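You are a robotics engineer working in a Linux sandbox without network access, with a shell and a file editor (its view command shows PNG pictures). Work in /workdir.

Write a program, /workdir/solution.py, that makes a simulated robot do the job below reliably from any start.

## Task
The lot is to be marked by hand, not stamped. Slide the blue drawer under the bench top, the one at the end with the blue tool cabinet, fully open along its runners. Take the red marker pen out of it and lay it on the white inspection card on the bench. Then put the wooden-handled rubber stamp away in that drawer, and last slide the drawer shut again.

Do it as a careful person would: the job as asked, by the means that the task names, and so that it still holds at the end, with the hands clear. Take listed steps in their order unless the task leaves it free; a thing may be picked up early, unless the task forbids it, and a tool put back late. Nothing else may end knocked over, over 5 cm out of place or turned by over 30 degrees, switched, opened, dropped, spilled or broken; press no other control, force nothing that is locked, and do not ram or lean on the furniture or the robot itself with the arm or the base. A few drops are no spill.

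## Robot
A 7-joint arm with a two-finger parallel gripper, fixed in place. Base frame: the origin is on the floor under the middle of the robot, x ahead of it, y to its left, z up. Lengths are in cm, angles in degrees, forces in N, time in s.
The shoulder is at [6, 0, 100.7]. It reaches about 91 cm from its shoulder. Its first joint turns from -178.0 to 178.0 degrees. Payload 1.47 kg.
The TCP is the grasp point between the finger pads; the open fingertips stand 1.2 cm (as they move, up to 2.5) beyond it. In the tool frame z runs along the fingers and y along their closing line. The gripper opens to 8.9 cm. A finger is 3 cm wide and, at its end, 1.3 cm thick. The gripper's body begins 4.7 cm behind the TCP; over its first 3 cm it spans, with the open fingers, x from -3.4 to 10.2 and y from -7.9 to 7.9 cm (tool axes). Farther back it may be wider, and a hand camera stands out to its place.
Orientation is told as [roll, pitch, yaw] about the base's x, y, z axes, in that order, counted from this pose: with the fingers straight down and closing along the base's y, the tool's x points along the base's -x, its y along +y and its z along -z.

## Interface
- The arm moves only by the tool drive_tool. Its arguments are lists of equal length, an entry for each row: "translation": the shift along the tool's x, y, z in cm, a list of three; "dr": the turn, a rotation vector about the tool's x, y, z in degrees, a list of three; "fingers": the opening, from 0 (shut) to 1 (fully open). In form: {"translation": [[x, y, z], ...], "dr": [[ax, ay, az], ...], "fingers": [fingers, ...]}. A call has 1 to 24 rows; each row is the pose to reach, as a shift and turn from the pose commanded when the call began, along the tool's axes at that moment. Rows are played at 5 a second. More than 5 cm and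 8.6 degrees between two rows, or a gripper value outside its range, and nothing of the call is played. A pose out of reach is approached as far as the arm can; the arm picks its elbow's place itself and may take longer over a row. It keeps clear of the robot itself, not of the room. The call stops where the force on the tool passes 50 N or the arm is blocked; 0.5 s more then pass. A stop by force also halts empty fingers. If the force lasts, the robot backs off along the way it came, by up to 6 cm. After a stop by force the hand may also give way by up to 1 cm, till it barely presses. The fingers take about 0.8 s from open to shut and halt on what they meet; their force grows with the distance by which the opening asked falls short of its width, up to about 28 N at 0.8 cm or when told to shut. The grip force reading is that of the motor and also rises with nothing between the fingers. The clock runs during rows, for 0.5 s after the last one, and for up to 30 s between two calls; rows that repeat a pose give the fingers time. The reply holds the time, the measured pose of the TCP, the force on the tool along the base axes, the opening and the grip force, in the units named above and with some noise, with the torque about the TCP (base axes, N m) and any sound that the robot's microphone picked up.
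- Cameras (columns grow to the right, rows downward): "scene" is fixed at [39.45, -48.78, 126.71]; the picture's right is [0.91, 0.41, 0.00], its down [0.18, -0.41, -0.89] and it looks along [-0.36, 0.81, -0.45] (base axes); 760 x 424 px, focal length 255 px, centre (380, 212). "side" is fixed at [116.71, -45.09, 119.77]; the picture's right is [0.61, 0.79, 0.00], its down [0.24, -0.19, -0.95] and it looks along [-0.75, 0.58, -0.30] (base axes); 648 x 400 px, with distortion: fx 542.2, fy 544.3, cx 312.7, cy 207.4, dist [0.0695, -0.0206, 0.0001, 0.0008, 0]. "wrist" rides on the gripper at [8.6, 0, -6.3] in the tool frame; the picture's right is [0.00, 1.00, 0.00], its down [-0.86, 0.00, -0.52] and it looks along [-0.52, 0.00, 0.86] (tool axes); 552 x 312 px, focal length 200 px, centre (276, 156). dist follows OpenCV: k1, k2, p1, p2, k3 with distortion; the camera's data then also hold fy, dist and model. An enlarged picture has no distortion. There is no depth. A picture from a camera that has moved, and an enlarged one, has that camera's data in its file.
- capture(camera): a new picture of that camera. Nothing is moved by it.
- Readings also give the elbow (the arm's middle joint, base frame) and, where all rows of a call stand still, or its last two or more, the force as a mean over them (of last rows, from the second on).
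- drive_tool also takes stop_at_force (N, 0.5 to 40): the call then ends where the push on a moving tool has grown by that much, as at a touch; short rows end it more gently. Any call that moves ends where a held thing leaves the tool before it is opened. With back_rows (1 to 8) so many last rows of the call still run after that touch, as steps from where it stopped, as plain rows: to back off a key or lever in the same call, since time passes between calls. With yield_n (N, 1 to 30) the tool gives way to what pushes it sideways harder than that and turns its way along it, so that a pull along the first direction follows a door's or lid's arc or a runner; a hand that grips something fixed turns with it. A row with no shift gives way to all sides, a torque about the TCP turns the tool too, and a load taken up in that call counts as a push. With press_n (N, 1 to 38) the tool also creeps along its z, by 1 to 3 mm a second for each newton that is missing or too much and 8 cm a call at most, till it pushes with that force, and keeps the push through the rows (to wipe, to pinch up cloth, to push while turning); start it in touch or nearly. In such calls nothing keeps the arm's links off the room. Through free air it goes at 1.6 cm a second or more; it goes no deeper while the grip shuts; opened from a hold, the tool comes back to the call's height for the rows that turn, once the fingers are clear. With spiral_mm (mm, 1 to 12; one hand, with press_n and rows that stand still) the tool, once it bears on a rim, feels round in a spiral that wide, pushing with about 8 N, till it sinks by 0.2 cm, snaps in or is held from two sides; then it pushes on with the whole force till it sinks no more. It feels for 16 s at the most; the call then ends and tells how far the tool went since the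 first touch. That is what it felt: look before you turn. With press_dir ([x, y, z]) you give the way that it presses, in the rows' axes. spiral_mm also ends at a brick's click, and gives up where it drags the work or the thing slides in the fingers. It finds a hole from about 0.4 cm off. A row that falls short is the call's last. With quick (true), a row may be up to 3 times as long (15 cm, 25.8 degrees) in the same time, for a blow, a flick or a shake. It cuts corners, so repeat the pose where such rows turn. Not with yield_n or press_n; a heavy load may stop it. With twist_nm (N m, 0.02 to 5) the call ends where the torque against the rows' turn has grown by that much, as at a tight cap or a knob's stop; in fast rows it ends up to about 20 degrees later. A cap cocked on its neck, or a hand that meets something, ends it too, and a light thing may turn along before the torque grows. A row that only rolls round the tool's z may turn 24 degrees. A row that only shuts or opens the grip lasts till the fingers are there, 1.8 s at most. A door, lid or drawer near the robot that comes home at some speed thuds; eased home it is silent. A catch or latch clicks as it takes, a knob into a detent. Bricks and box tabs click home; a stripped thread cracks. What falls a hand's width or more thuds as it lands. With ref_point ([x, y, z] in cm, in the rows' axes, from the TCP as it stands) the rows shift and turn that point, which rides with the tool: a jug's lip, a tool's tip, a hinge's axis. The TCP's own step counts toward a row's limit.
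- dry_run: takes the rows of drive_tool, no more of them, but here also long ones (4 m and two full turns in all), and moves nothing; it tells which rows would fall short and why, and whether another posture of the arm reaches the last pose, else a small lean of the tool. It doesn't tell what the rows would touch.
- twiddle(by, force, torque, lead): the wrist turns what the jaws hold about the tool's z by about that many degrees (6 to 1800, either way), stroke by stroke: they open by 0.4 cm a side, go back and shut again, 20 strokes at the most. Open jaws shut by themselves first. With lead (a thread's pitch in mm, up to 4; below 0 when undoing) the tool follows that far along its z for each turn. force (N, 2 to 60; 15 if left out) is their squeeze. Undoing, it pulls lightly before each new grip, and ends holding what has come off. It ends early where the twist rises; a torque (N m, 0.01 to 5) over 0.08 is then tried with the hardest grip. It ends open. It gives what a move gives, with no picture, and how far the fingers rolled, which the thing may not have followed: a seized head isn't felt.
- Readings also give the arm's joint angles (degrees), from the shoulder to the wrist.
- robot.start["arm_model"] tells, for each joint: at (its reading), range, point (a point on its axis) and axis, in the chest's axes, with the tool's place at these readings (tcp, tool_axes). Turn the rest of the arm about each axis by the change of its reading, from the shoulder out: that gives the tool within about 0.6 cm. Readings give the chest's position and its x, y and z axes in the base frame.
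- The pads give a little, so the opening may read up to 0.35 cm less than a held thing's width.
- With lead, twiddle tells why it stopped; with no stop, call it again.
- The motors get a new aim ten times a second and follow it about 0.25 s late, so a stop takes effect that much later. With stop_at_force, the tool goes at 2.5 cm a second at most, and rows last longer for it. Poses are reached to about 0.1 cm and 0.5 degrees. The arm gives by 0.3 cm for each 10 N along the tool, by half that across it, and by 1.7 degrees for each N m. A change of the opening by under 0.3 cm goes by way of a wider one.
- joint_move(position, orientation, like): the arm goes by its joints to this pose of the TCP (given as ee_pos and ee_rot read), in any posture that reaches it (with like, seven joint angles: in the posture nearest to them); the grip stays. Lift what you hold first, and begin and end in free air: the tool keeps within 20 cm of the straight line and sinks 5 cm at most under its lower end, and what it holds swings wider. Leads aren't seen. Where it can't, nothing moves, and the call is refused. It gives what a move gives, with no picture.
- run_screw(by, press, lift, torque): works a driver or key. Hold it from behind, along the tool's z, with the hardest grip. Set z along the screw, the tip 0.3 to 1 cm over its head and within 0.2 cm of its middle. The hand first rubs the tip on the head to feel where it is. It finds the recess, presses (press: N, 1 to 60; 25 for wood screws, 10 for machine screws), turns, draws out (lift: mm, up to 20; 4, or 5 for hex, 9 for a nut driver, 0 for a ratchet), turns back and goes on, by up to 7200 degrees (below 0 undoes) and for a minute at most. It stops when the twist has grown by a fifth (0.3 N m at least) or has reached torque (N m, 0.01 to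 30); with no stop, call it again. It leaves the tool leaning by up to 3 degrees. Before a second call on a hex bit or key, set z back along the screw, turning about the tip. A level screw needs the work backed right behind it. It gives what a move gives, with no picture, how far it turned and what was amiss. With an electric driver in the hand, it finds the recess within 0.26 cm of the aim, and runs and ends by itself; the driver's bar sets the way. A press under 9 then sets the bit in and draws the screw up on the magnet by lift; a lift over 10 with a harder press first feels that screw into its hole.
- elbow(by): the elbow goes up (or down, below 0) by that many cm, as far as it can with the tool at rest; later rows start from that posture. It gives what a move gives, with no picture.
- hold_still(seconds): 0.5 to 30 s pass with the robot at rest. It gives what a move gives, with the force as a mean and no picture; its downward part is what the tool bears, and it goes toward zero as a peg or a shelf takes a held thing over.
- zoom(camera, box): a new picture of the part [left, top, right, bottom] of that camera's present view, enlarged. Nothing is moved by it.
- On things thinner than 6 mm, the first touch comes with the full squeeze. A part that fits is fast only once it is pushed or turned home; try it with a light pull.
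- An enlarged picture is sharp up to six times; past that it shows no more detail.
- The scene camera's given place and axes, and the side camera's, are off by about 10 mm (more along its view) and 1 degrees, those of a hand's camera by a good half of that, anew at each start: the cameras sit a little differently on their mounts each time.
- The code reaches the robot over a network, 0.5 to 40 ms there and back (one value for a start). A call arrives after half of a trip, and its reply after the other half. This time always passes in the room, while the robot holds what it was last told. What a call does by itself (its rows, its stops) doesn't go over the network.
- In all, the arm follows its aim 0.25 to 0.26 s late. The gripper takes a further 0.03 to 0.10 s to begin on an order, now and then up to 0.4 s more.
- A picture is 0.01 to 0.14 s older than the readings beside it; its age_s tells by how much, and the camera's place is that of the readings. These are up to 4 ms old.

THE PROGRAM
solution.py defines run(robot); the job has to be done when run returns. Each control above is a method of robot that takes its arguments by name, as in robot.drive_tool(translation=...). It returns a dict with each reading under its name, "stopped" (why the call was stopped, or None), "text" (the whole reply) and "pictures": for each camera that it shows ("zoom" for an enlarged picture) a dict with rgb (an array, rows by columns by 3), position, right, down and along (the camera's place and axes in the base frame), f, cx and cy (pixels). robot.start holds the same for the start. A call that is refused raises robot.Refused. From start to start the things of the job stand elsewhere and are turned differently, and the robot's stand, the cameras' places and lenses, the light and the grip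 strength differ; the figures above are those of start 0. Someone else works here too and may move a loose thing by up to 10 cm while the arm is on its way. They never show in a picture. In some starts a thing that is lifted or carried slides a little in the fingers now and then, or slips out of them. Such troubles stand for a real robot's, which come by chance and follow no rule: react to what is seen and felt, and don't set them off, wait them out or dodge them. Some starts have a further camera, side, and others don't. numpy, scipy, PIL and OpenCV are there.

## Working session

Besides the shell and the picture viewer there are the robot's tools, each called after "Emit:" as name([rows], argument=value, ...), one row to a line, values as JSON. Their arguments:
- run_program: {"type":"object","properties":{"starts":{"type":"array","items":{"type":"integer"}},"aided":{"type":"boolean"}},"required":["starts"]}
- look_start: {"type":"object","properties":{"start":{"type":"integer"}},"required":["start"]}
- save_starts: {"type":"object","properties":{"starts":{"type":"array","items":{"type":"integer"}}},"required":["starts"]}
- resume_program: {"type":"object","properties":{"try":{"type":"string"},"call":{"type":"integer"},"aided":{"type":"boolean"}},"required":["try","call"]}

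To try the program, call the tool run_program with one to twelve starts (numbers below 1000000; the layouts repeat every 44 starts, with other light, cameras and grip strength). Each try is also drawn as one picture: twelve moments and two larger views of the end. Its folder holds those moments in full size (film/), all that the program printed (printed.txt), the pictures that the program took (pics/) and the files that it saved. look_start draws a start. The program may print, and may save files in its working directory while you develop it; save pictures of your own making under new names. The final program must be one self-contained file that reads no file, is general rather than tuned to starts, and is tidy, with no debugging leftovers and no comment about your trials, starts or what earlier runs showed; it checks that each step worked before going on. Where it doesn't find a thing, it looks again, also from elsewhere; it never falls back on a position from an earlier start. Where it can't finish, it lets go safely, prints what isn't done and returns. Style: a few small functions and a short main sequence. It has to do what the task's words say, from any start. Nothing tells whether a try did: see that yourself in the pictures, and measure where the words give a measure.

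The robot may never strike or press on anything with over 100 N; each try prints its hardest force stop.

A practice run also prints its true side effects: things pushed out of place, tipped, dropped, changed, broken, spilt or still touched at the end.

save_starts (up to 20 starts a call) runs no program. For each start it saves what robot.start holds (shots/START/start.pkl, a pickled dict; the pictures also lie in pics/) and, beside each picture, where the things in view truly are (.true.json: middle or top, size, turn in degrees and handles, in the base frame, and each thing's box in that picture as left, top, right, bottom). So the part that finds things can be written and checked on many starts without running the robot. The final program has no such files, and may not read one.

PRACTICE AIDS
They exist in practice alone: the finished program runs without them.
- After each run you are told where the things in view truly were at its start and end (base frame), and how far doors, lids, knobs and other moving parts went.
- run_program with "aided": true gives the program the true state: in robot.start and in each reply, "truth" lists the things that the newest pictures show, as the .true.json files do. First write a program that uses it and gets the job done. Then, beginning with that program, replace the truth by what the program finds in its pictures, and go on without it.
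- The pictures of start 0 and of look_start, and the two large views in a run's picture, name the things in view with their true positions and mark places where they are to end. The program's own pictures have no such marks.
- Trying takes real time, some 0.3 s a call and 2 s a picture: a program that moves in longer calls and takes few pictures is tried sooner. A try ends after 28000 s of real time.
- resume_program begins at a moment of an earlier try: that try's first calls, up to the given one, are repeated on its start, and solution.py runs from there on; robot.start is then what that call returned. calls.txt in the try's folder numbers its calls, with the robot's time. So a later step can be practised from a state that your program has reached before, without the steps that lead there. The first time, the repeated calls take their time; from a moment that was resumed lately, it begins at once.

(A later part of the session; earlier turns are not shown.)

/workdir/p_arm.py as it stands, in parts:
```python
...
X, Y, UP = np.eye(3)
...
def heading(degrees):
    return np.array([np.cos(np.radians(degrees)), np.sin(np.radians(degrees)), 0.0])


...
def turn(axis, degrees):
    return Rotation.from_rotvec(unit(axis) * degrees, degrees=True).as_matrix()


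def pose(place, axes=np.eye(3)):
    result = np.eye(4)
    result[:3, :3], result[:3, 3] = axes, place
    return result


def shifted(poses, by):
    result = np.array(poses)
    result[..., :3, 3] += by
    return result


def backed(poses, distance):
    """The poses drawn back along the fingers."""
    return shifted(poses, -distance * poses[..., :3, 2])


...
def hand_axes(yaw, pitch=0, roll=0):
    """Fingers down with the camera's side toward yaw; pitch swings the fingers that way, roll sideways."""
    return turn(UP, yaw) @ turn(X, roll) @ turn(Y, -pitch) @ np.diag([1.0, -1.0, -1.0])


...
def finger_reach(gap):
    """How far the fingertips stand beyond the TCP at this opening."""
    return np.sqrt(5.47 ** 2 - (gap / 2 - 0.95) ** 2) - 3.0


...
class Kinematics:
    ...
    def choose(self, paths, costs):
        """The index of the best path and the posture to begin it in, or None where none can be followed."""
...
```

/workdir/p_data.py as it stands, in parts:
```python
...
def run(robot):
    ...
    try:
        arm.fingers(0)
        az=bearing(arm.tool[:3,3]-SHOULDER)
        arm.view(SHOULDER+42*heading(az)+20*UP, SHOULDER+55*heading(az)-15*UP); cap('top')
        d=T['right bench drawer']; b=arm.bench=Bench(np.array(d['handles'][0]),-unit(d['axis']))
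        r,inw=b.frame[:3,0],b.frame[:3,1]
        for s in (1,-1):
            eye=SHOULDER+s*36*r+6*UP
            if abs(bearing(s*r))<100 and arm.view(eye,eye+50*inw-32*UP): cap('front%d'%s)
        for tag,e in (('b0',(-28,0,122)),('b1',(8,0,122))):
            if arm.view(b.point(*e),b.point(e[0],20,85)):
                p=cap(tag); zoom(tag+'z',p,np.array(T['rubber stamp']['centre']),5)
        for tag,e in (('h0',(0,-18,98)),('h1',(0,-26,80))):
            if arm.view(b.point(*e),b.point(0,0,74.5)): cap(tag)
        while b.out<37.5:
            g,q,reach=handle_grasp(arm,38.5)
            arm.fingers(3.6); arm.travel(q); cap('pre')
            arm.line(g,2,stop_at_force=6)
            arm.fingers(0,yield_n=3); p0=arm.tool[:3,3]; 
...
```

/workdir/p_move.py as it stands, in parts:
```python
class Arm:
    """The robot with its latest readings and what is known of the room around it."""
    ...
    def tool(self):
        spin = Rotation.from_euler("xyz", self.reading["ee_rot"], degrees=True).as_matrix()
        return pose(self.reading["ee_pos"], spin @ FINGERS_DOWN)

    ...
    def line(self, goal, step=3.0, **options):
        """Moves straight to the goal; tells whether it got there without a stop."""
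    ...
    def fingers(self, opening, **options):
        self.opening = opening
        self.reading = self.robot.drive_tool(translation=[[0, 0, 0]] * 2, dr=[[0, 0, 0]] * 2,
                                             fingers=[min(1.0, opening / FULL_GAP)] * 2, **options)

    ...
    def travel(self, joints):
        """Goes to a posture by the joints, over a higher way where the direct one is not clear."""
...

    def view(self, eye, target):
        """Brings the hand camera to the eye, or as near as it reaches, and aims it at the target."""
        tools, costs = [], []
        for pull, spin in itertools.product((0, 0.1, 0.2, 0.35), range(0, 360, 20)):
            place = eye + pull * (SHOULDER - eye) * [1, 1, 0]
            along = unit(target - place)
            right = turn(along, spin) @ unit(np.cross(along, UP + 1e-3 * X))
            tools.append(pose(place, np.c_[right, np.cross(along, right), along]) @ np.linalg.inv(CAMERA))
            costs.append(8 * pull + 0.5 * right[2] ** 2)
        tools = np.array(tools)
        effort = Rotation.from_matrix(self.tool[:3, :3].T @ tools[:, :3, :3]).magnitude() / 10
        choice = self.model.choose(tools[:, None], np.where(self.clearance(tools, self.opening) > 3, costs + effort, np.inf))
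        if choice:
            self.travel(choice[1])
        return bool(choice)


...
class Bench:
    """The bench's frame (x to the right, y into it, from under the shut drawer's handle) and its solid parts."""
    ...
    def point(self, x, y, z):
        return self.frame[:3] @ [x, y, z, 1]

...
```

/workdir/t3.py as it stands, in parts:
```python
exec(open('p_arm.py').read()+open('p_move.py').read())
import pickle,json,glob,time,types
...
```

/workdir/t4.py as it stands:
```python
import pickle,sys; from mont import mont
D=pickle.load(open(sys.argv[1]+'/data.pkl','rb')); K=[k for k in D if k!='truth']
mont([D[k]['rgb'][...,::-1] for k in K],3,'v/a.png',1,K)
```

View /workdir/v/a.png

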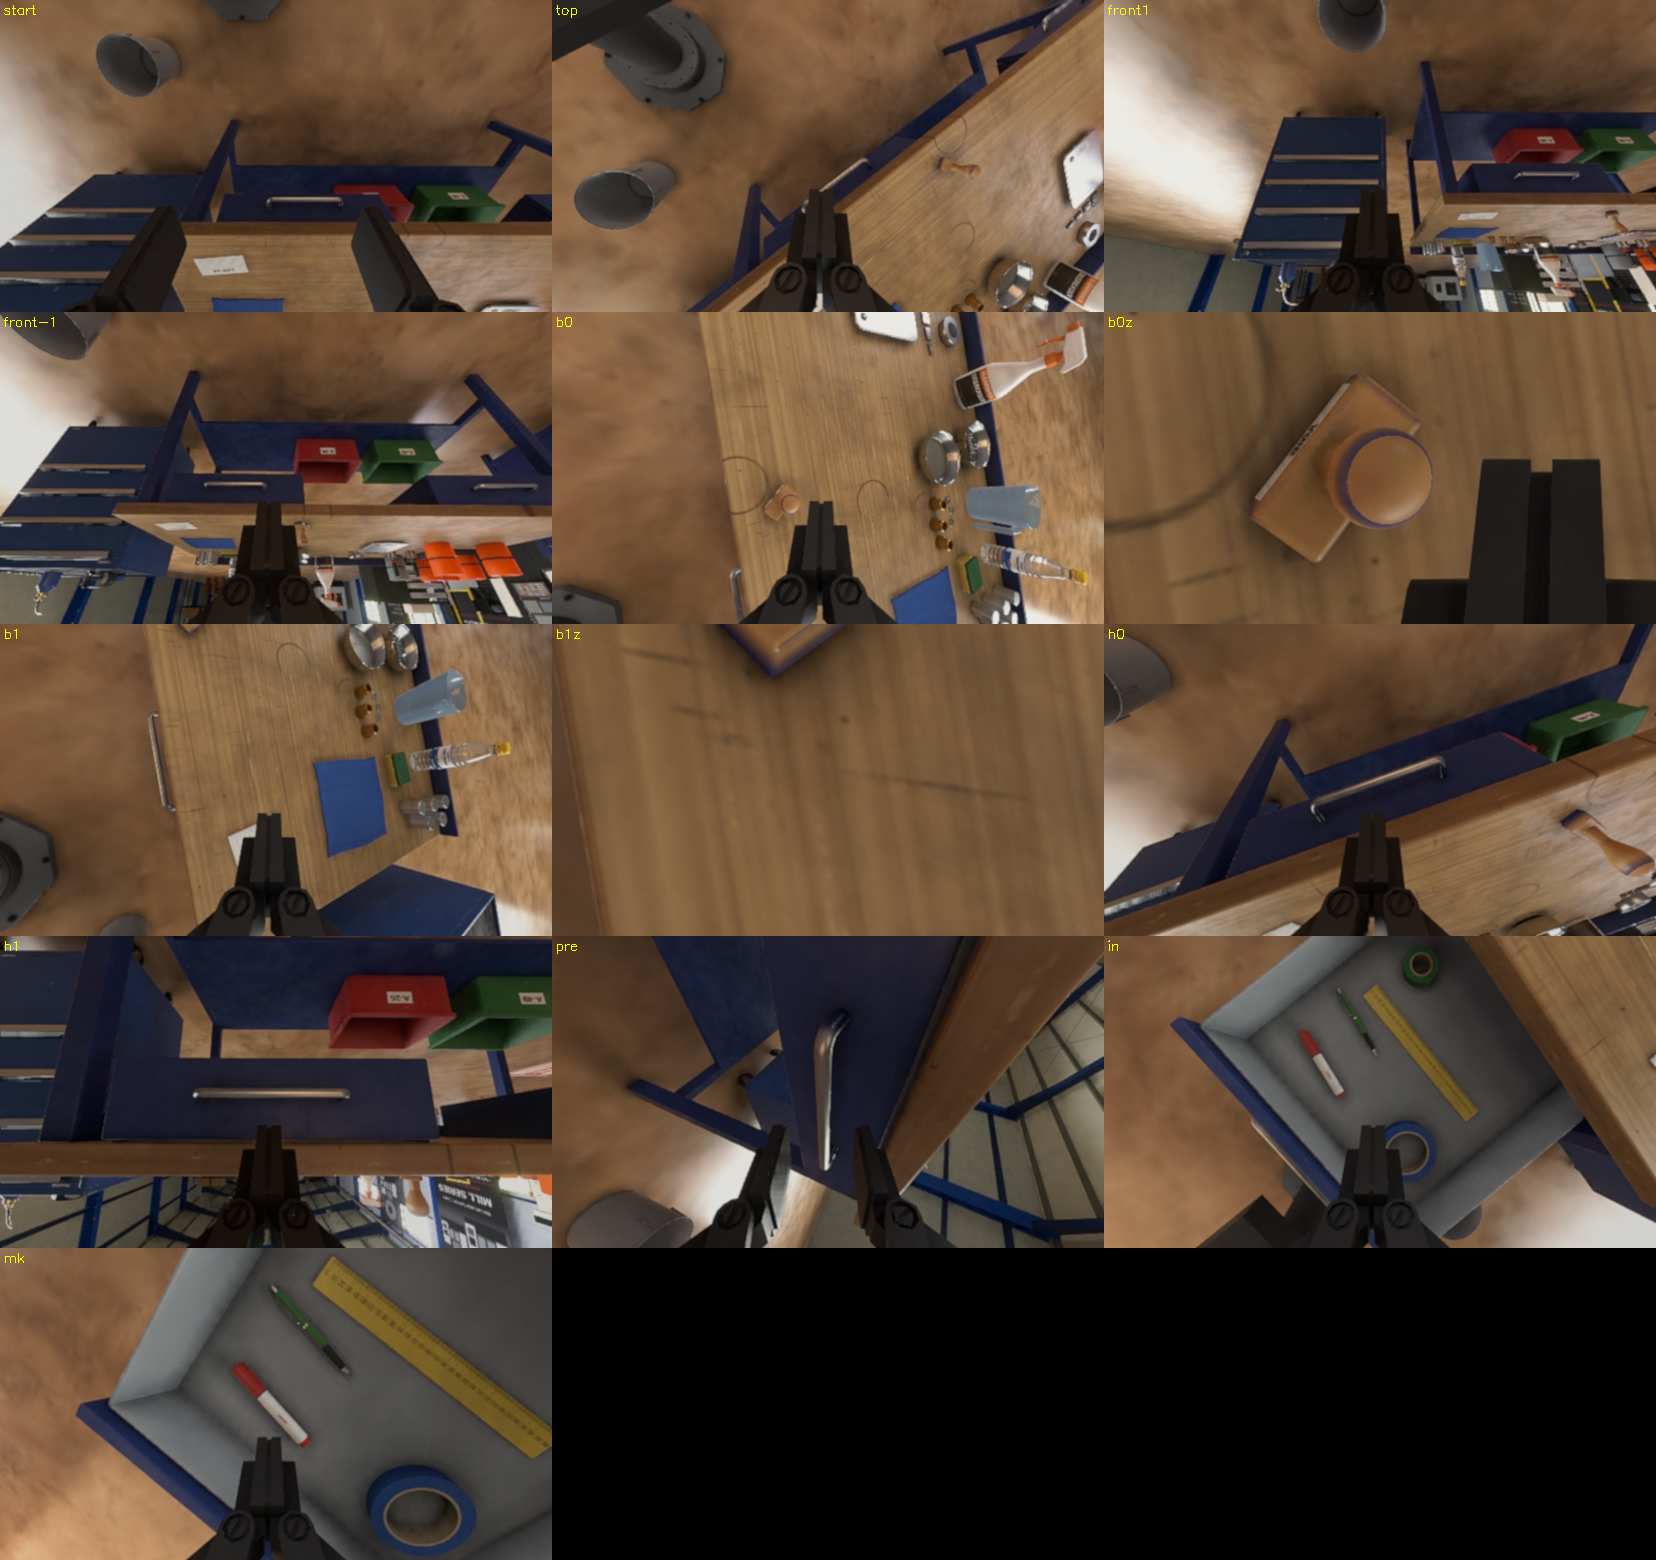

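```bash
cd /workdir; python3 - <<'E'
s=open('p_move.py').read()
s=s.replace('''    def view(self, eye, target):
        """Brings the hand camera to the eye, or as near as it reaches, and aims it at the target."""''','''    def view(self, eye, target, wide=None):
        """Brings the hand camera to the eye, or near it, with the target just above the fingers in its picture."""''')
s=s.replace("np.c_[right, np.cross(along, right), along]) @","np.c_[right, np.cross(along, right), along] @ turn(X, -8)) @")
s=s.replace("costs.append(8 * pull + 0.5 * right[2] ** 2)","costs.append(8 * pull + (0.5 * right[2] ** 2 if wide is None else 1.5 - 1.5 * (right @ wide) ** 2))")
open('p_move.py','w').write(s)
s=open('p_data.py').read()
s=s.replace("arm.view(b.point(*e),b.point(e[0],20,85))","arm.view(b.point(*e),b.point(e[0],20,85),r)").replace("(-28,0,122)","(-26,0,124)").replace("(8,0,122)","(6,0,124)")
s=s.replace("eye+50*inw-32*UP)","eye+50*inw-32*UP,r)")
open('p_data.py','w').write(s)
E
cat p_arm.py p_move.py p_data.py > solution.py
```

```text
(no output)
```

Emit:
run_program(starts=[0,1,2,3,4,5,6,7,8,10,11,13], aided=true)

```text
start 0: the program ran to its end; ended at 49 s after 34 calls; force stops 0; side effects: none; picture: runs/007_start0/film.png
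truly, at the start (base frame, cm): right bench drawer middle [62.0, 51.5, 72.6], slid to 0.0 (shut 0.0, open 38.0); inspection card middle [41.4, 39.3, 85.1], turned -74.0 degrees; rubber stamp middle [37.0, 48.6, 88.9], turned 0.0 degrees
truly, at the end (base frame, cm): right bench drawer middle [62.0, 13.5, 72.6], slid to 38.0 (shut 0.0, open 38.0); marker pen middle [50.0, 1.9, 70.3], turned 5.0 degrees; inspection card middle [41.4, 39.3, 85.1], turned -74.0 degrees; rubber stamp middle [37.0, 48.6, 88.9], turned 0.0 degrees; bench drawer right top [62.0, 20.0, 69.4], turned 0.0 degrees; pen middle [50.0, 7.9, 69.9], turned -8.0 degrees; ruler middle [62.0, 23.0, 69.5], turned 2.0 degrees; insulating tape middle [49.0, 32.0, 70.3], turned 0.0 degrees; masking tape middle [74.0, 9.0, 70.6], turned 0.0 degrees
truly, parts that move: right bench drawer slides from 0 (shut) to 380 (open) mm: 0 at the start, 0 to 380 on the way, 380 at the end
handle (0, 66, 0, 0) 1 0.6192779321630368 0.332709251425089
TRUE marker pen [-12.  -29.7  70.3] 5.0 
TRUE pen [-12.  -23.7  69.9] -8.0

start 1: the program ran to its end; ended at 51 s after 37 calls; force stops 0; side effects: none; picture: runs/007_start1/film.png
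truly, at the start (base frame, cm): right bench drawer middle [94.4, 6.8, 72.6], slid to 0.0 (shut 0.0, open 38.0); inspection card middle [73.9, 10.6, 85.1], turned 179.0 degrees; rubber stamp middle [79.5, 22.7, 88.9], turned 163.0 degrees
truly, at the end (base frame, cm): right bench drawer middle [67.5, -20.1, 72.6], slid to 38.0 (shut 0.0, open 38.0); marker pen middle [55.4, -19.9, 70.3], turned 118.0 degrees; inspection card middle [73.9, 10.6, 85.1], turned 179.0 degrees; rubber stamp middle [79.5, 22.7, 88.9], turned 163.0 degrees; bench drawer right top [72.1, -15.5, 69.4], turned -45.0 degrees; pen middle [63.2, -19.3, 69.9], turned -53.0 degrees; ruler middle [74.2, -13.4, 69.5], turned -43.0 degrees; insulating tape middle [71.4, 2.1, 70.3], turned -45.0 degrees; masking tape middle [72.8, -31.8, 70.6], turned -45.0 degrees
truly, parts that move: right bench drawer slides from 0 (shut) to 380 (open) mm: 0 at the start, 0 to 380 on the way, 380 at the end
handle (0, 66, 0, 0) 1 0.6192779321630302 0.25652301422240664
TRUE marker pen [ -8.7 -26.5  70.3] 163.0 
TRUE pen [ -3.6 -20.6  69.9] -8.0

start 2: the program ran to its end; ended at 51 s after 34 calls; force stops 0; side effects: none; picture: runs/007_start2/film.png
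truly, at the start (base frame, cm): right bench drawer middle [94.4, -7.4, 72.6], slid to 0.0 (shut 0.0, open 38.0); inspection card middle [86.3, -3.2, 85.1], turned -97.0 degrees; rubber stamp middle [84.3, 22.6, 88.9], turned -3.0 degrees
truly, at the end (base frame, cm): right bench drawer middle [67.5, -34.3, 72.6], slid to 38.0 (shut 0.0, open 38.0); marker pen middle [60.0, -38.8, 70.3], turned -40.0 degrees; inspection card middle [86.3, -3.2, 85.1], turned -97.0 degrees; rubber stamp middle [84.3, 22.6, 88.9], turned -3.0 degrees; bench drawer right top [72.1, -29.7, 69.4], turned -45.0 degrees; pen middle [64.3, -34.6, 69.9], turned -53.0 degrees; ruler middle [74.3, -27.6, 69.5], turned -43.0 degrees; masking tape middle [72.8, -45.9, 70.6], turned -45.0 degrees; insulating tape middle [71.4, -12.0, 70.3], turned -45.0 degrees
truly, parts that move: right bench drawer slides from 0 (shut) to 380 (open) mm: 0 at the start, 0 to 380 on the way, 380 at the end
handle (0, 66, 15, 0) 1 0.3020780976058344 0.7321603095587135
TRUE marker pen [ -2.1 -26.6  70.3] 5.0 
TRUE pen [ -2.1 -20.6  69.9] -8.0

start 3: the program ran to its end; ended at 52 s after 34 calls; force stops 0; side effects: none; picture: runs/007_start3/film.png
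truly, at the start (base frame, cm): right bench drawer middle [62.0, 51.5, 72.6], slid to 0.0 (shut 0.0, open 38.0); inspection card middle [60.3, 65.5, 85.1], turned 3.0 degrees; rubber stamp middle [46.1, 63.2, 88.9], turned 49.0 degrees
truly, at the end (base frame, cm): right bench drawer middle [62.0, 13.5, 72.6], slid to 38.0 (shut 0.0, open 38.0); marker pen middle [47.2, 3.0, 70.3], turned -24.0 degrees; inspection card middle [60.3, 65.5, 85.1], turned 3.0 degrees; rubber stamp middle [46.1, 63.2, 88.9], turned 49.0 degrees; bench drawer right top [62.0, 20.0, 69.4], turned 0.0 degrees; pen middle [56.7, 11.0, 69.9], turned -8.0 degrees; insulating tape middle [49.0, 32.0, 70.3], turned 0.0 degrees; ruler middle [62.0, 23.0, 69.5], turned 2.0 degrees; masking tape middle [74.0, 9.0, 70.6], turned 0.0 degrees
truly, parts that move: right bench drawer slides from 0 (shut) to 380 (open) mm: 0 at the start, 0 to 380 on the way, 380 at the end
handle (0, 66, 0, 0) 1 0.6192779321630368 0.3318026288837638
TRUE marker pen [-14.8 -28.6  70.3] -24.0 
TRUE pen [ -5.3 -20.6  69.9] -8.0

start 4: the program ran to its end; ended at 63 s after 44 calls; force stops 0; side effects: none; picture: runs/007_start4/film.png
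truly, at the start (base frame, cm): right bench drawer middle [61.5, -52.0, 72.6], slid to 0.0 (shut 0.0, open 38.0); inspection card middle [56.6, -65.9, 85.1], turned 126.0 degrees; rubber stamp middle [74.0, -16.6, 88.9], turned 16.0 degrees
truly, at the end (base frame, cm): right bench drawer middle [23.5, -52.0, 72.6], slid to 38.0 (shut 0.0, open 38.0); marker pen middle [14.7, -39.9, 70.3], turned -100.0 degrees; inspection card middle [56.6, -65.9, 85.1], turned 126.0 degrees; rubber stamp middle [74.0, -16.6, 88.9], turned 16.0 degrees; bench drawer right top [30.0, -52.0, 69.4], turned -90.0 degrees; pen middle [21.0, -44.7, 69.9], turned -98.0 degrees; insulating tape middle [42.0, -39.0, 70.3], turned -90.0 degrees; ruler middle [33.0, -52.0, 69.5], turned -88.0 degrees; masking tape middle [19.0, -64.0, 70.6], turned -90.0 degrees
truly, parts that move: right bench drawer slides from 0 (shut) to 380 (open) mm: 0 at the start, 0 to 380 on the way, 380 at the end; parts scale tare button slides from 0 (shut) to 2 (open) mm: -0 at the start, -0 to -0 on the way, -0 at the end
handle (0, 66, 0, 0) 1 0.6192779321630368 0.2127220678369632
TRUE marker pen [-12.1 -26.9  70.3] -10.0 
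TRUE pen [ -7.3 -20.6  69.9] -8.0

start 5: the program ran to its end; ended at 60 s after 35 calls; force stops 0; side effects: none; picture: runs/007_start5/film.png
truly, at the start (base frame, cm): right bench drawer middle [80.3, -7.4, 72.6], slid to 0.0 (shut 0.0, open 38.0); inspection card middle [69.9, -6.8, 85.1], turned 101.0 degrees; rubber stamp middle [63.9, 5.0, 88.9], turned -118.0 degrees
truly, at the end (base frame, cm): right bench drawer middle [53.4, -34.3, 72.6], slid to 38.0 (shut 0.0, open 38.0); marker pen middle [39.1, -36.3, 70.3], turned -29.0 degrees; inspection card middle [69.9, -6.8, 85.1], turned 101.0 degrees; rubber stamp middle [63.9, 5.0, 88.9], turned -118.0 degrees; bench drawer right top [58.0, -29.7, 69.4], turned -45.0 degrees; pen middle [48.5, -32.9, 69.9], turned -53.0 degrees; ruler middle [60.1, -27.6, 69.5], turned -43.0 degrees; masking tape middle [58.7, -45.9, 70.6], turned -45.0 degrees; insulating tape middle [57.3, -12.0, 70.3], turned -45.0 degrees
truly, parts that move: right bench drawer slides from 0 (shut) to 380 (open) mm: 0 at the start, 0 to 380 on the way, 380 at the end
handle (0, 66, 0, -5) 1 0.6192779321630306 0.5019045375684017
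TRUE marker pen [ -8.7 -29.6  70.3] 16.0 
TRUE pen [ -4.5 -20.6  69.9] -8.0

start 6: the program ran to its end; ended at 58 s after 35 calls; force stops 0; side effects: none; picture: runs/007_start6/film.png
truly, at the start (base frame, cm): right bench drawer middle [80.3, -7.4, 72.6], slid to 0.0 (shut 0.0, open 38.0); inspection card middle [57.9, -2.6, 85.1], turned -144.0 degrees; rubber stamp middle [68.7, -5.8, 88.9], turned -33.0 degrees
truly, at the end (base frame, cm): right bench drawer middle [53.4, -34.3, 72.6], slid to 38.0 (shut 0.0, open 38.0); marker pen middle [45.9, -39.6, 70.3], turned 96.0 degrees; inspection card middle [57.9, -2.6, 85.1], turned -144.0 degrees; rubber stamp middle [68.7, -5.8, 88.9], turned -33.0 degrees; bench drawer right top [58.0, -29.7, 69.4], turned -45.0 degrees; pen middle [47.2, -23.5, 69.9], turned -53.0 degrees; ruler middle [60.1, -27.6, 69.5], turned -43.0 degrees; masking tape middle [58.7, -45.9, 70.6], turned -45.0 degrees; insulating tape middle [57.3, -12.0, 70.3], turned -45.0 degrees
truly, parts that move: right bench drawer slides from 0 (shut) to 380 (open) mm: 0 at the start, 0 to 380 on the way, 380 at the end
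handle (0, 66, 0, -5) 1 0.6192779321630306 0.5018651333427943
TRUE marker pen [ -1.6 -27.2  70.3] 141.0 
TRUE pen [-12.  -14.8  69.9] -8.0

start 7: the program ran to its end; ended at 47 s after 37 calls; force stops 0; side effects: none; picture: runs/007_start7/film.png
truly, at the start (base frame, cm): right bench drawer middle [57.0, 66.5, 72.6], slid to 0.0 (shut 0.0, open 38.0); inspection card middle [66.1, 60.0, 85.1], turned 105.0 degrees; rubber stamp middle [33.3, 57.3, 88.9], turned -23.0 degrees
truly, at the end (base frame, cm): right bench drawer middle [57.0, 28.5, 72.6], slid to 38.0 (shut 0.0, open 38.0); marker pen middle [48.8, 18.2, 70.3], turned 162.0 degrees; inspection card middle [66.1, 60.0, 85.1], turned 105.0 degrees; rubber stamp middle [33.3, 57.3, 88.9], turned -23.0 degrees; bench drawer right top [57.0, 35.0, 69.4], turned 0.0 degrees; pen middle [45.0, 31.3, 69.9], turned -8.0 degrees; ruler middle [57.0, 38.0, 69.5], turned 2.0 degrees; insulating tape middle [44.0, 47.0, 70.3], turned 0.0 degrees; masking tape middle [69.0, 24.0, 70.6], turned 0.0 degrees
truly, parts that move: right bench drawer slides from 0 (shut) to 380 (open) mm: 0 at the start, 0 to 380 on the way, 380 at the end
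handle (0, 66, 0, 0) 1 0.6192779321630297 0.2127220678369703
TRUE marker pen [ -8.2 -28.4  70.3] 162.0 
TRUE pen [-12.  -15.3  69.9] -8.0

start 8: the program ran to its end; ended at 56 s after 35 calls; force stops 0; side effects: none; picture: runs/007_start8/film.png
truly, at the start (base frame, cm): right bench drawer middle [57.0, 56.5, 72.6], slid to 0.0 (shut 0.0, open 38.0); inspection card middle [67.5, 50.1, 85.1], turned 168.0 degrees; rubber stamp middle [49.3, 50.1, 88.9], turned 87.0 degrees
truly, at the end (base frame, cm): right bench drawer middle [57.0, 18.5, 72.6], slid to 38.0 (shut 0.0, open 38.0); marker pen middle [50.6, 10.0, 70.3], turned 5.0 degrees; inspection card middle [67.5, 50.1, 85.1], turned 168.0 degrees; rubber stamp middle [49.3, 50.1, 88.9], turned 87.0 degrees; bench drawer right top [57.0, 25.0, 69.4], turned 0.0 degrees; pen middle [50.6, 16.0, 69.9], turned -8.0 degrees; ruler middle [57.0, 28.0, 69.5], turned 2.0 degrees; insulating tape middle [44.0, 37.0, 70.3], turned 0.0 degrees; masking tape middle [69.0, 14.0, 70.6], turned 0.0 degrees
truly, parts that move: right bench drawer slides from 0 (shut) to 380 (open) mm: 0 at the start, 0 to 380 on the way, 380 at the end
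handle (0, 66, 0, 0) 1 0.6192779321630368 0.2127220678369632
TRUE marker pen [ -6.4 -26.6  70.3] 5.0 
TRUE pen [ -6.4 -20.6  69.9] -8.0

start 10: the program ran to its end; ended at 64 s after 43 calls; force stops 0; side effects: none; picture: runs/007_start10/film.png
truly, at the start (base frame, cm): right bench drawer middle [56.5, -67.0, 72.6], slid to 0.0 (shut 0.0, open 38.0); inspection card middle [65.3, -53.3, 85.1], turned -167.0 degrees; rubber stamp middle [62.6, -65.4, 88.9], turned -105.0 degrees
truly, at the end (base frame, cm): right bench drawer middle [18.5, -67.0, 72.6], slid to 38.0 (shut 0.0, open 38.0); marker pen middle [7.1, -59.7, 70.3], turned 84.0 degrees; inspection card middle [65.3, -53.3, 85.1], turned -167.0 degrees; rubber stamp middle [62.6, -65.4, 88.9], turned -105.0 degrees; bench drawer right top [25.0, -67.0, 69.4], turned -90.0 degrees; pen middle [12.1, -55.0, 69.9], turned -98.0 degrees; ruler middle [28.0, -67.0, 69.5], turned -88.0 degrees; insulating tape middle [37.0, -54.0, 70.3], turned -90.0 degrees; masking tape middle [14.0, -79.0, 70.6], turned -90.0 degrees
truly, parts that move: right bench drawer slides from 0 (shut) to 380 (open) mm: 0 at the start, 0 to 380 on the way, 380 at the end; parts scale tare button slides from 0 (shut) to 2 (open) mm: -0 at the start, -0 to -0 on the way, -0 at the end; left bench drawer slides from 0 (shut) to 380 (open) mm: 0 at the start, 0 to 0 on the way, 0 at the end
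handle (0, 66, 15, -5) 1 0.30207809760584325 0.8075356562863345
TRUE marker pen [ -7.3 -29.5  70.3] 174.0 
TRUE pen [-12.  -24.5  69.9] -8.0

start 11: the program ran to its end; ended at 63 s after 44 calls; force stops 0; side effects: none; picture: runs/007_start11/film.png
truly, at the start (base frame, cm): right bench drawer middle [61.5, -52.0, 72.6], slid to 0.0 (shut 0.0, open 38.0); inspection card middle [60.0, -60.4, 85.1], turned 38.0 degrees; rubber stamp middle [57.2, -32.3, 88.9], turned -153.0 degrees
truly, at the end (base frame, cm): right bench drawer middle [23.5, -52.0, 72.6], slid to 38.0 (shut 0.0, open 38.0); marker pen middle [15.6, -41.6, 70.3], turned 89.0 degrees; inspection card middle [60.0, -60.4, 85.1], turned 38.0 degrees; rubber stamp middle [57.2, -32.3, 88.9], turned -153.0 degrees; bench drawer right top [30.0, -52.0, 69.4], turned -90.0 degrees; pen middle [26.4, -40.0, 69.9], turned -98.0 degrees; ruler middle [33.0, -52.0, 69.5], turned -88.0 degrees; insulating tape middle [42.0, -39.0, 70.3], turned -90.0 degrees; masking tape middle [19.0, -64.0, 70.6], turned -90.0 degrees
truly, parts that move: right bench drawer slides from 0 (shut) to 380 (open) mm: 0 at the start, 0 to 380 on the way, 380 at the end
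handle (0, 66, 0, 0) 1 0.6192779321630368 0.2127220678369632
TRUE marker pen [-10.4 -26.   70.3] 179.0 
TRUE pen [-12.  -15.2  69.9] -8.0

start 13: the program ran to its end; ended at 45 s after 34 calls; force stops 0; side effects: none; picture: runs/007_start13/film.png
truly, at the start (base frame, cm): right bench drawer middle [57.0, 56.5, 72.6], slid to 0.0 (shut 0.0, open 38.0); inspection card middle [73.2, 51.0, 85.1], turned 86.0 degrees; rubber stamp middle [23.1, 64.1, 88.9], turned -21.0 degrees
truly, at the end (base frame, cm): right bench drawer middle [57.0, 18.5, 72.6], slid to 38.0 (shut 0.0, open 38.0); marker pen middle [55.5, 10.3, 70.3], turned -130.0 degrees; inspection card middle [73.2, 51.0, 85.1], turned 86.0 degrees; rubber stamp middle [23.1, 64.1, 88.9], turned -21.0 degrees; bench drawer right top [57.0, 25.0, 69.4], turned 0.0 degrees; pen middle [45.0, 22.1, 69.9], turned -8.0 degrees; ruler middle [57.0, 28.0, 69.5], turned 2.0 degrees; masking tape middle [69.0, 14.0, 70.6], turned 0.0 degrees; insulating tape middle [44.0, 37.0, 70.3], turned 0.0 degrees
truly, parts that move: right bench drawer slides from 0 (shut) to 380 (open) mm: 0 at the start, 0 to 380 on the way, 380 at the end
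handle (0, 66, 0, 0) 1 0.6192779321630368 0.2127220678369632
TRUE marker pen [ -1.5 -26.3  70.3] -130.0 
TRUE pen [-12.  -14.5  69.9] -8.0
```

```bash
cd /workdir
cat > p_probe.py <<'E'

def run(robot):
    np.set_printoptions(precision=2,suppress=True,linewidth=160)
    arm=Arm(robot); b=arm.bench=Bench(np.array([62,31.6,74.5]),Y); b.out=38
    def go(p,R): arm.travel(arm.model.choose(pose(p,R)[None,None],[0])[1]); arm.line(pose(p,R))
    R=hand_axes(0)
    go([28,28,92],R)
    for gap in (1.8,3.0):
        arm.fingers(gap); out=[]
        for w in (1.2,2,2.4,2.8,3.2,3.6,4.0,4.4,4.8,5.2,5.6):
            arm.line(pose([28,33-w,89],R)); arm.line(pose([28,33-w,89],R))
            ok=arm.line(pose([28,33-w,74],R),.7,stop_at_force=2)
            out.append((round(33-arm.tool[1,3],2),None if ok else round(85-arm.tool[2,3],2)))
            arm.line(shifted(arm.tool,2*UP))
        print(gap,arm.gap,[(float(a),c and float(c)) for a,c in out])
    arm.line(shifted(arm.tool,15*UP)); arm.fingers(1.8)
    go([62,10,90],R)
    for roll in (0,15,25):
        R2=hand_axes(0,0,-roll)
        arm.line(pose([62,10,75],R2)); arm.line(pose([62,10,68],R2),.5,stop_at_force=2); print('floor',roll,arm.tool[:3,3],arm.reading['ee_rot'])
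        z=arm.tool[2,3]+.3
        for gap in (1.8,3.0):
            arm.line(pose([62,8,z+(gap-1.8)*roll/100],R2)); arm.fingers(gap)
            arm.line(shifted(arm.tool,-11*Y),.7,stop_at_force=2); print('wall',roll,gap,arm.tool[:3,3],'tip',arm.tool[:3,3]+finger_reach(gap)*arm.tool[:3,2])
        arm.line(pose([62,10,75],R2)); arm.fingers(1.8)
    arm.line(pose([62,5,86],R)); arm.line(pose([62,-1,86],R)); arm.line(pose([62,-1,78],R),.5,stop_at_force=2); print('front top',arm.tool[:3,3])
    arm.line(pose([62,-1,86],R)); arm.line(pose([62,5,82],R)); arm.line(pose([62,-2,82],R),.5,stop_at_force=2); print('front inner',arm.tool[:3,3])
    arm.line(pose([62,10,86],R)); arm.line(pose([46,14,80.5],R)); arm.line(pose([38,14,80.5],R),.5,stop_at_force=2); print('left inner',arm.tool[:3,3])
    arm.line(pose([43,14,86],R)); arm.line(pose([39.5,14,86],R)); arm.line(pose([39.5,14,78],R),.5,stop_at_force=2); print('left top',arm.tool[:3,3])
    arm.line(pose([39.5,14,90],R))
E
cat p_arm.py p_move.py p_probe.py > solution.py; tail -3 runs/007_start0/calls.txt
```

```text
32 46.5 s capture
33 48.9 s joint_move
34 48.9 s capture
```

Emit:
resume_program(try="007_start0", call=33)

```text
start 0: the program ran to its end; ended at 251 s after 141 calls; force stops 0; side effects: none; picture: runs/008_start0/film.png
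truly, at the start (base frame, cm): right bench drawer middle [62.0, 51.5, 72.6], slid to 0.0 (shut 0.0, open 38.0); inspection card middle [41.4, 39.3, 85.1], turned -74.0 degrees; rubber stamp middle [37.0, 48.6, 88.9], turned 0.0 degrees
truly, at the end (base frame, cm): right bench drawer middle [62.0, 13.5, 72.6], slid to 38.0 (shut 0.0, open 38.0); marker pen middle [50.0, 1.9, 70.3], turned 5.0 degrees; inspection card middle [41.4, 39.3, 85.1], turned -74.0 degrees; rubber stamp middle [37.0, 48.6, 88.9], turned 0.0 degrees; bench drawer right top [62.0, 20.0, 69.4], turned 0.0 degrees; pen middle [50.0, 7.9, 69.9], turned -8.0 degrees; insulating tape middle [49.0, 32.0, 70.3], turned 0.0 degrees; ruler middle [62.0, 23.0, 69.5], turned 2.0 degrees; masking tape middle [74.0, 9.0, 70.6], turned 0.0 degrees
truly, parts that move: right bench drawer slides from 0 (shut) to 380 (open) mm: 0 at the start, 0 to 380 on the way, 380 at the end
1.8 1.8 [(1.18, -2.53), (1.95, -2.43), (2.48, 0.36), (2.66, 1.47), (3.22, 1.46), (3.71, 1.47), (3.96, 1.46), (4.46, 1.48), (4.72, 1.58), (5.0, 8.55), (5.84, None)]
3.0 3.01 [(1.15, -2.49), (1.92, -2.49), (2.45, -2.33), (2.76, -1.65), (3.22, 1.8), (3.56, 1.74), (4.24, 1.77), (4.32, 1.77), (4.86, 1.76), (5.12, 1.78), (5.71, 10.85)]
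floor 0 [62.04 10.02 71.94] [0.2, 0.0, -179.9]
wall 0 1.8 [62.07  4.45 72.12] tip [62.07  4.46 69.65]
wall 0 3.0 [62.08  4.93 72.23] tip [62.07  4.93 69.79]
floor 15 [62.07 10.07 72.27] [14.9, 0.0, 179.8]
wall 15 1.8 [61.95  3.67 72.56] tip [61.95  3.03 70.17]
wall 15 3.0 [61.93  4.16 72.75] tip [61.93  3.52 70.39]
floor 25 [62.01 10.12 72.44] [24.9, -0.2, 180.0]
wall 25 1.8 [61.86  3.04 72.86] tip [61.86  1.98 70.63]
wall 25 3.0 [62.02  3.47 72.98] tip [62.01  2.44 70.76]
front top [62.01 -0.94 83.02]
front inner [61.92  0.95 82.1 ]
left inner [41.12 13.87 80.67]
left top [39.32 14.09 81.52]
```

```bash
cd /workdir
cat > p_probe.py <<'E'

def run(robot):
    np.set_printoptions(precision=2,suppress=True,linewidth=160)
    arm=Arm(robot); b=arm.bench=Bench(np.array([62,31.6,74.5]),Y); b.out=38; arm.opening=0
    def go(p,R): arm.travel(arm.model.choose(pose(p,R)[None,None],[0])[1]); arm.line(pose(p,R))
    def tr(tag):
        T={t['name']:t for t in robot.capture(camera='wrist')['truth']}
        print(tag,[(T[n]['centre'],T[n]['yaw'],T[n]['tilt']) for n in ('marker pen','pen') if n in T],arm.tool[:3,3],arm.reading['ft_force'],arm.reading['stopped']); return T['marker pen']
    def at(tip,R): return backed(pose(tip,R),finger_reach(0))
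    R=hand_axes(90,-10)
    go([50,4,88],R)
    for along,drag in ((0,[0,2,0]),(0,[3,0,0]),(4,[0,2,0]),(0,[2,2,0])):
        m=tr('before'); c=np.array(m['centre'])+along*heading(m['yaw'])
        arm.line(at(c+[0,-.5,4],R)); arm.line(at(c+[0,-.5,0],R),.5,stop_at_force=2); tr('touch')
        arm.line(shifted(arm.tool,drag),.3,press_n=3); tr('dragged')
        arm.line(shifted(arm.tool,4*UP),1); arm.line(shifted(arm.tool,6*UP)); tr('after')
E
cat p_arm.py p_move.py p_probe.py > solution.py
```

```text
(no output)
```

Emit:
resume_program(try="007_start0", call=33, aided=true)

```text
start 0: the program ran to its end; ended at 85 s after 38 calls; force stops 0; side effects: none; picture: runs/009_start0/film.png
truly, at the start (base frame, cm): right bench drawer middle [62.0, 51.5, 72.6], slid to 0.0 (shut 0.0, open 38.0); inspection card middle [41.4, 39.3, 85.1], turned -74.0 degrees; rubber stamp middle [37.0, 48.6, 88.9], turned 0.0 degrees
truly, at the end (base frame, cm): right bench drawer middle [62.0, 13.5, 72.6], slid to 38.0 (shut 0.0, open 38.0); marker pen middle [53.3, 5.4, 70.2], turned 2.0 degrees; inspection card middle [41.4, 39.3, 85.1], turned -74.0 degrees; rubber stamp middle [37.0, 48.6, 88.9], turned 0.0 degrees; bench drawer right top [62.0, 20.0, 69.4], turned 0.0 degrees; pen middle [50.0, 7.9, 69.9], turned -8.0 degrees; ruler middle [62.0, 23.0, 69.5], turned 2.0 degrees; masking tape middle [74.0, 9.0, 70.6], turned 0.0 degrees; insulating tape middle [49.0, 32.0, 70.3], turned 0.0 degrees
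truly, parts that move: right bench drawer slides from 0 (shut) to 380 (open) mm: 0 at the start, 0 to 380 on the way, 380 at the end
before [([50.0, 1.9, 70.3], 5.0, 0), ([50.0, 7.9, 69.9], -8.0, 0)] [49.97  3.99 88.04] [0.3, 0.7, 0.1] None
touch [([50.1, 1.9, 70.3], 5.0, 0), ([50.0, 7.9, 69.9], -8.0, 0)] [50.1   2.03 73.61] [-0.4, 0.1, 1.0] stopped in row 8: the force on the tool changed by as much as was asked; the commanded pose now lies on the row's line, as far along as the tool got
dragged [([50.2, 3.0, 70.4], 5.0, 67), ([50.0, 7.9, 69.9], -8.0, 0)] [50.08  4.03 73.43] [-1.1, -0.2, 2.4] None
after [([50.2, 3.1, 70.4], 5.0, 72), ([50.0, 7.9, 69.9], -8.0, 0)] [50.07  3.92 83.22] [-0.4, 0.6, 0.6] None
before [([50.2, 3.1, 70.4], 5.0, 72), ([50.0, 7.9, 69.9], -8.0, 0)] [50.07  3.92 83.22] [-0.4, 0.6, 0.6] None
touch [([50.2, 3.1, 70.4], 5.0, 72), ([50.0, 7.9, 69.9], -8.0, 0)] [50.1   3.07 73.63] [0.8, 0.1, 1.4] stopped in row 9: the force on the tool changed by as much as was asked; the commanded pose now lies on the row's line, as far along as the tool got
dragged [([51.8, 3.1, 70.4], 5.0, 72), ([50.0, 7.9, 69.9], -8.0, 0)] [53.13  3.06 73.71] [-1.4, 0.0, 3.8] None
after [([51.7, 3.1, 70.4], 5.0, 72), ([50.0, 7.9, 69.9], -8.0, 0)] [52.98  3.09 83.59] [-0.5, 1.3, 0.3] None
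before [([51.7, 3.1, 70.4], 5.0, 72), ([50.0, 7.9, 69.9], -8.0, 0)] [52.98  3.09 83.59] [-0.5, 1.3, 0.3] None
touch [([51.8, 3.1, 70.4], 5.0, 71), ([50.0, 7.9, 69.9], -8.0, 0)] [55.67  3.28 73.91] [-0.5, 0.5, 1.3] stopped in row 8: the force on the tool changed by as much as was asked; the commanded pose now lies on the row's line, as far along as the tool got
dragged [([51.7, 4.4, 70.3], 2.0, 144), ([50.0, 7.9, 69.9], -8.0, 0)] [55.62  5.24 73.53] [0.8, -0.4, -0.1] None
after [([51.7, 4.4, 70.3], 2.0, 144), ([50.0, 7.9, 69.9], -8.0, 0)] [55.57  5.23 83.46] [1.0, 0.2, -0.3] None
before [([51.7, 4.4, 70.3], 2.0, 144), ([50.0, 7.9, 69.9], -8.0, 0)] [55.57  5.23 83.46] [1.0, 0.2, -0.3] None
touch [([51.7, 4.4, 70.3], 2.0, 144), ([50.0, 7.9, 69.9], -8.0, 0)] [51.63  4.54 73.58] [0.0, -0.3, 0.5] stopped in row 9: the force on the tool changed by as much as was asked; the commanded pose now lies on the row's line, as far along as the tool got
dragged [([53.3, 5.3, 70.2], 2.0, 151), ([50.0, 7.9, 69.9], -8.0, 0)] [53.48  6.54 73.39] [-1.8, -0.3, 2.9] None
after [([53.3, 5.4, 70.2], 2.0, 145), ([50.0, 7.9, 69.9], -8.0, 0)] [53.48  6.58 83.29] [0.6, -0.1, -0.6] None
```

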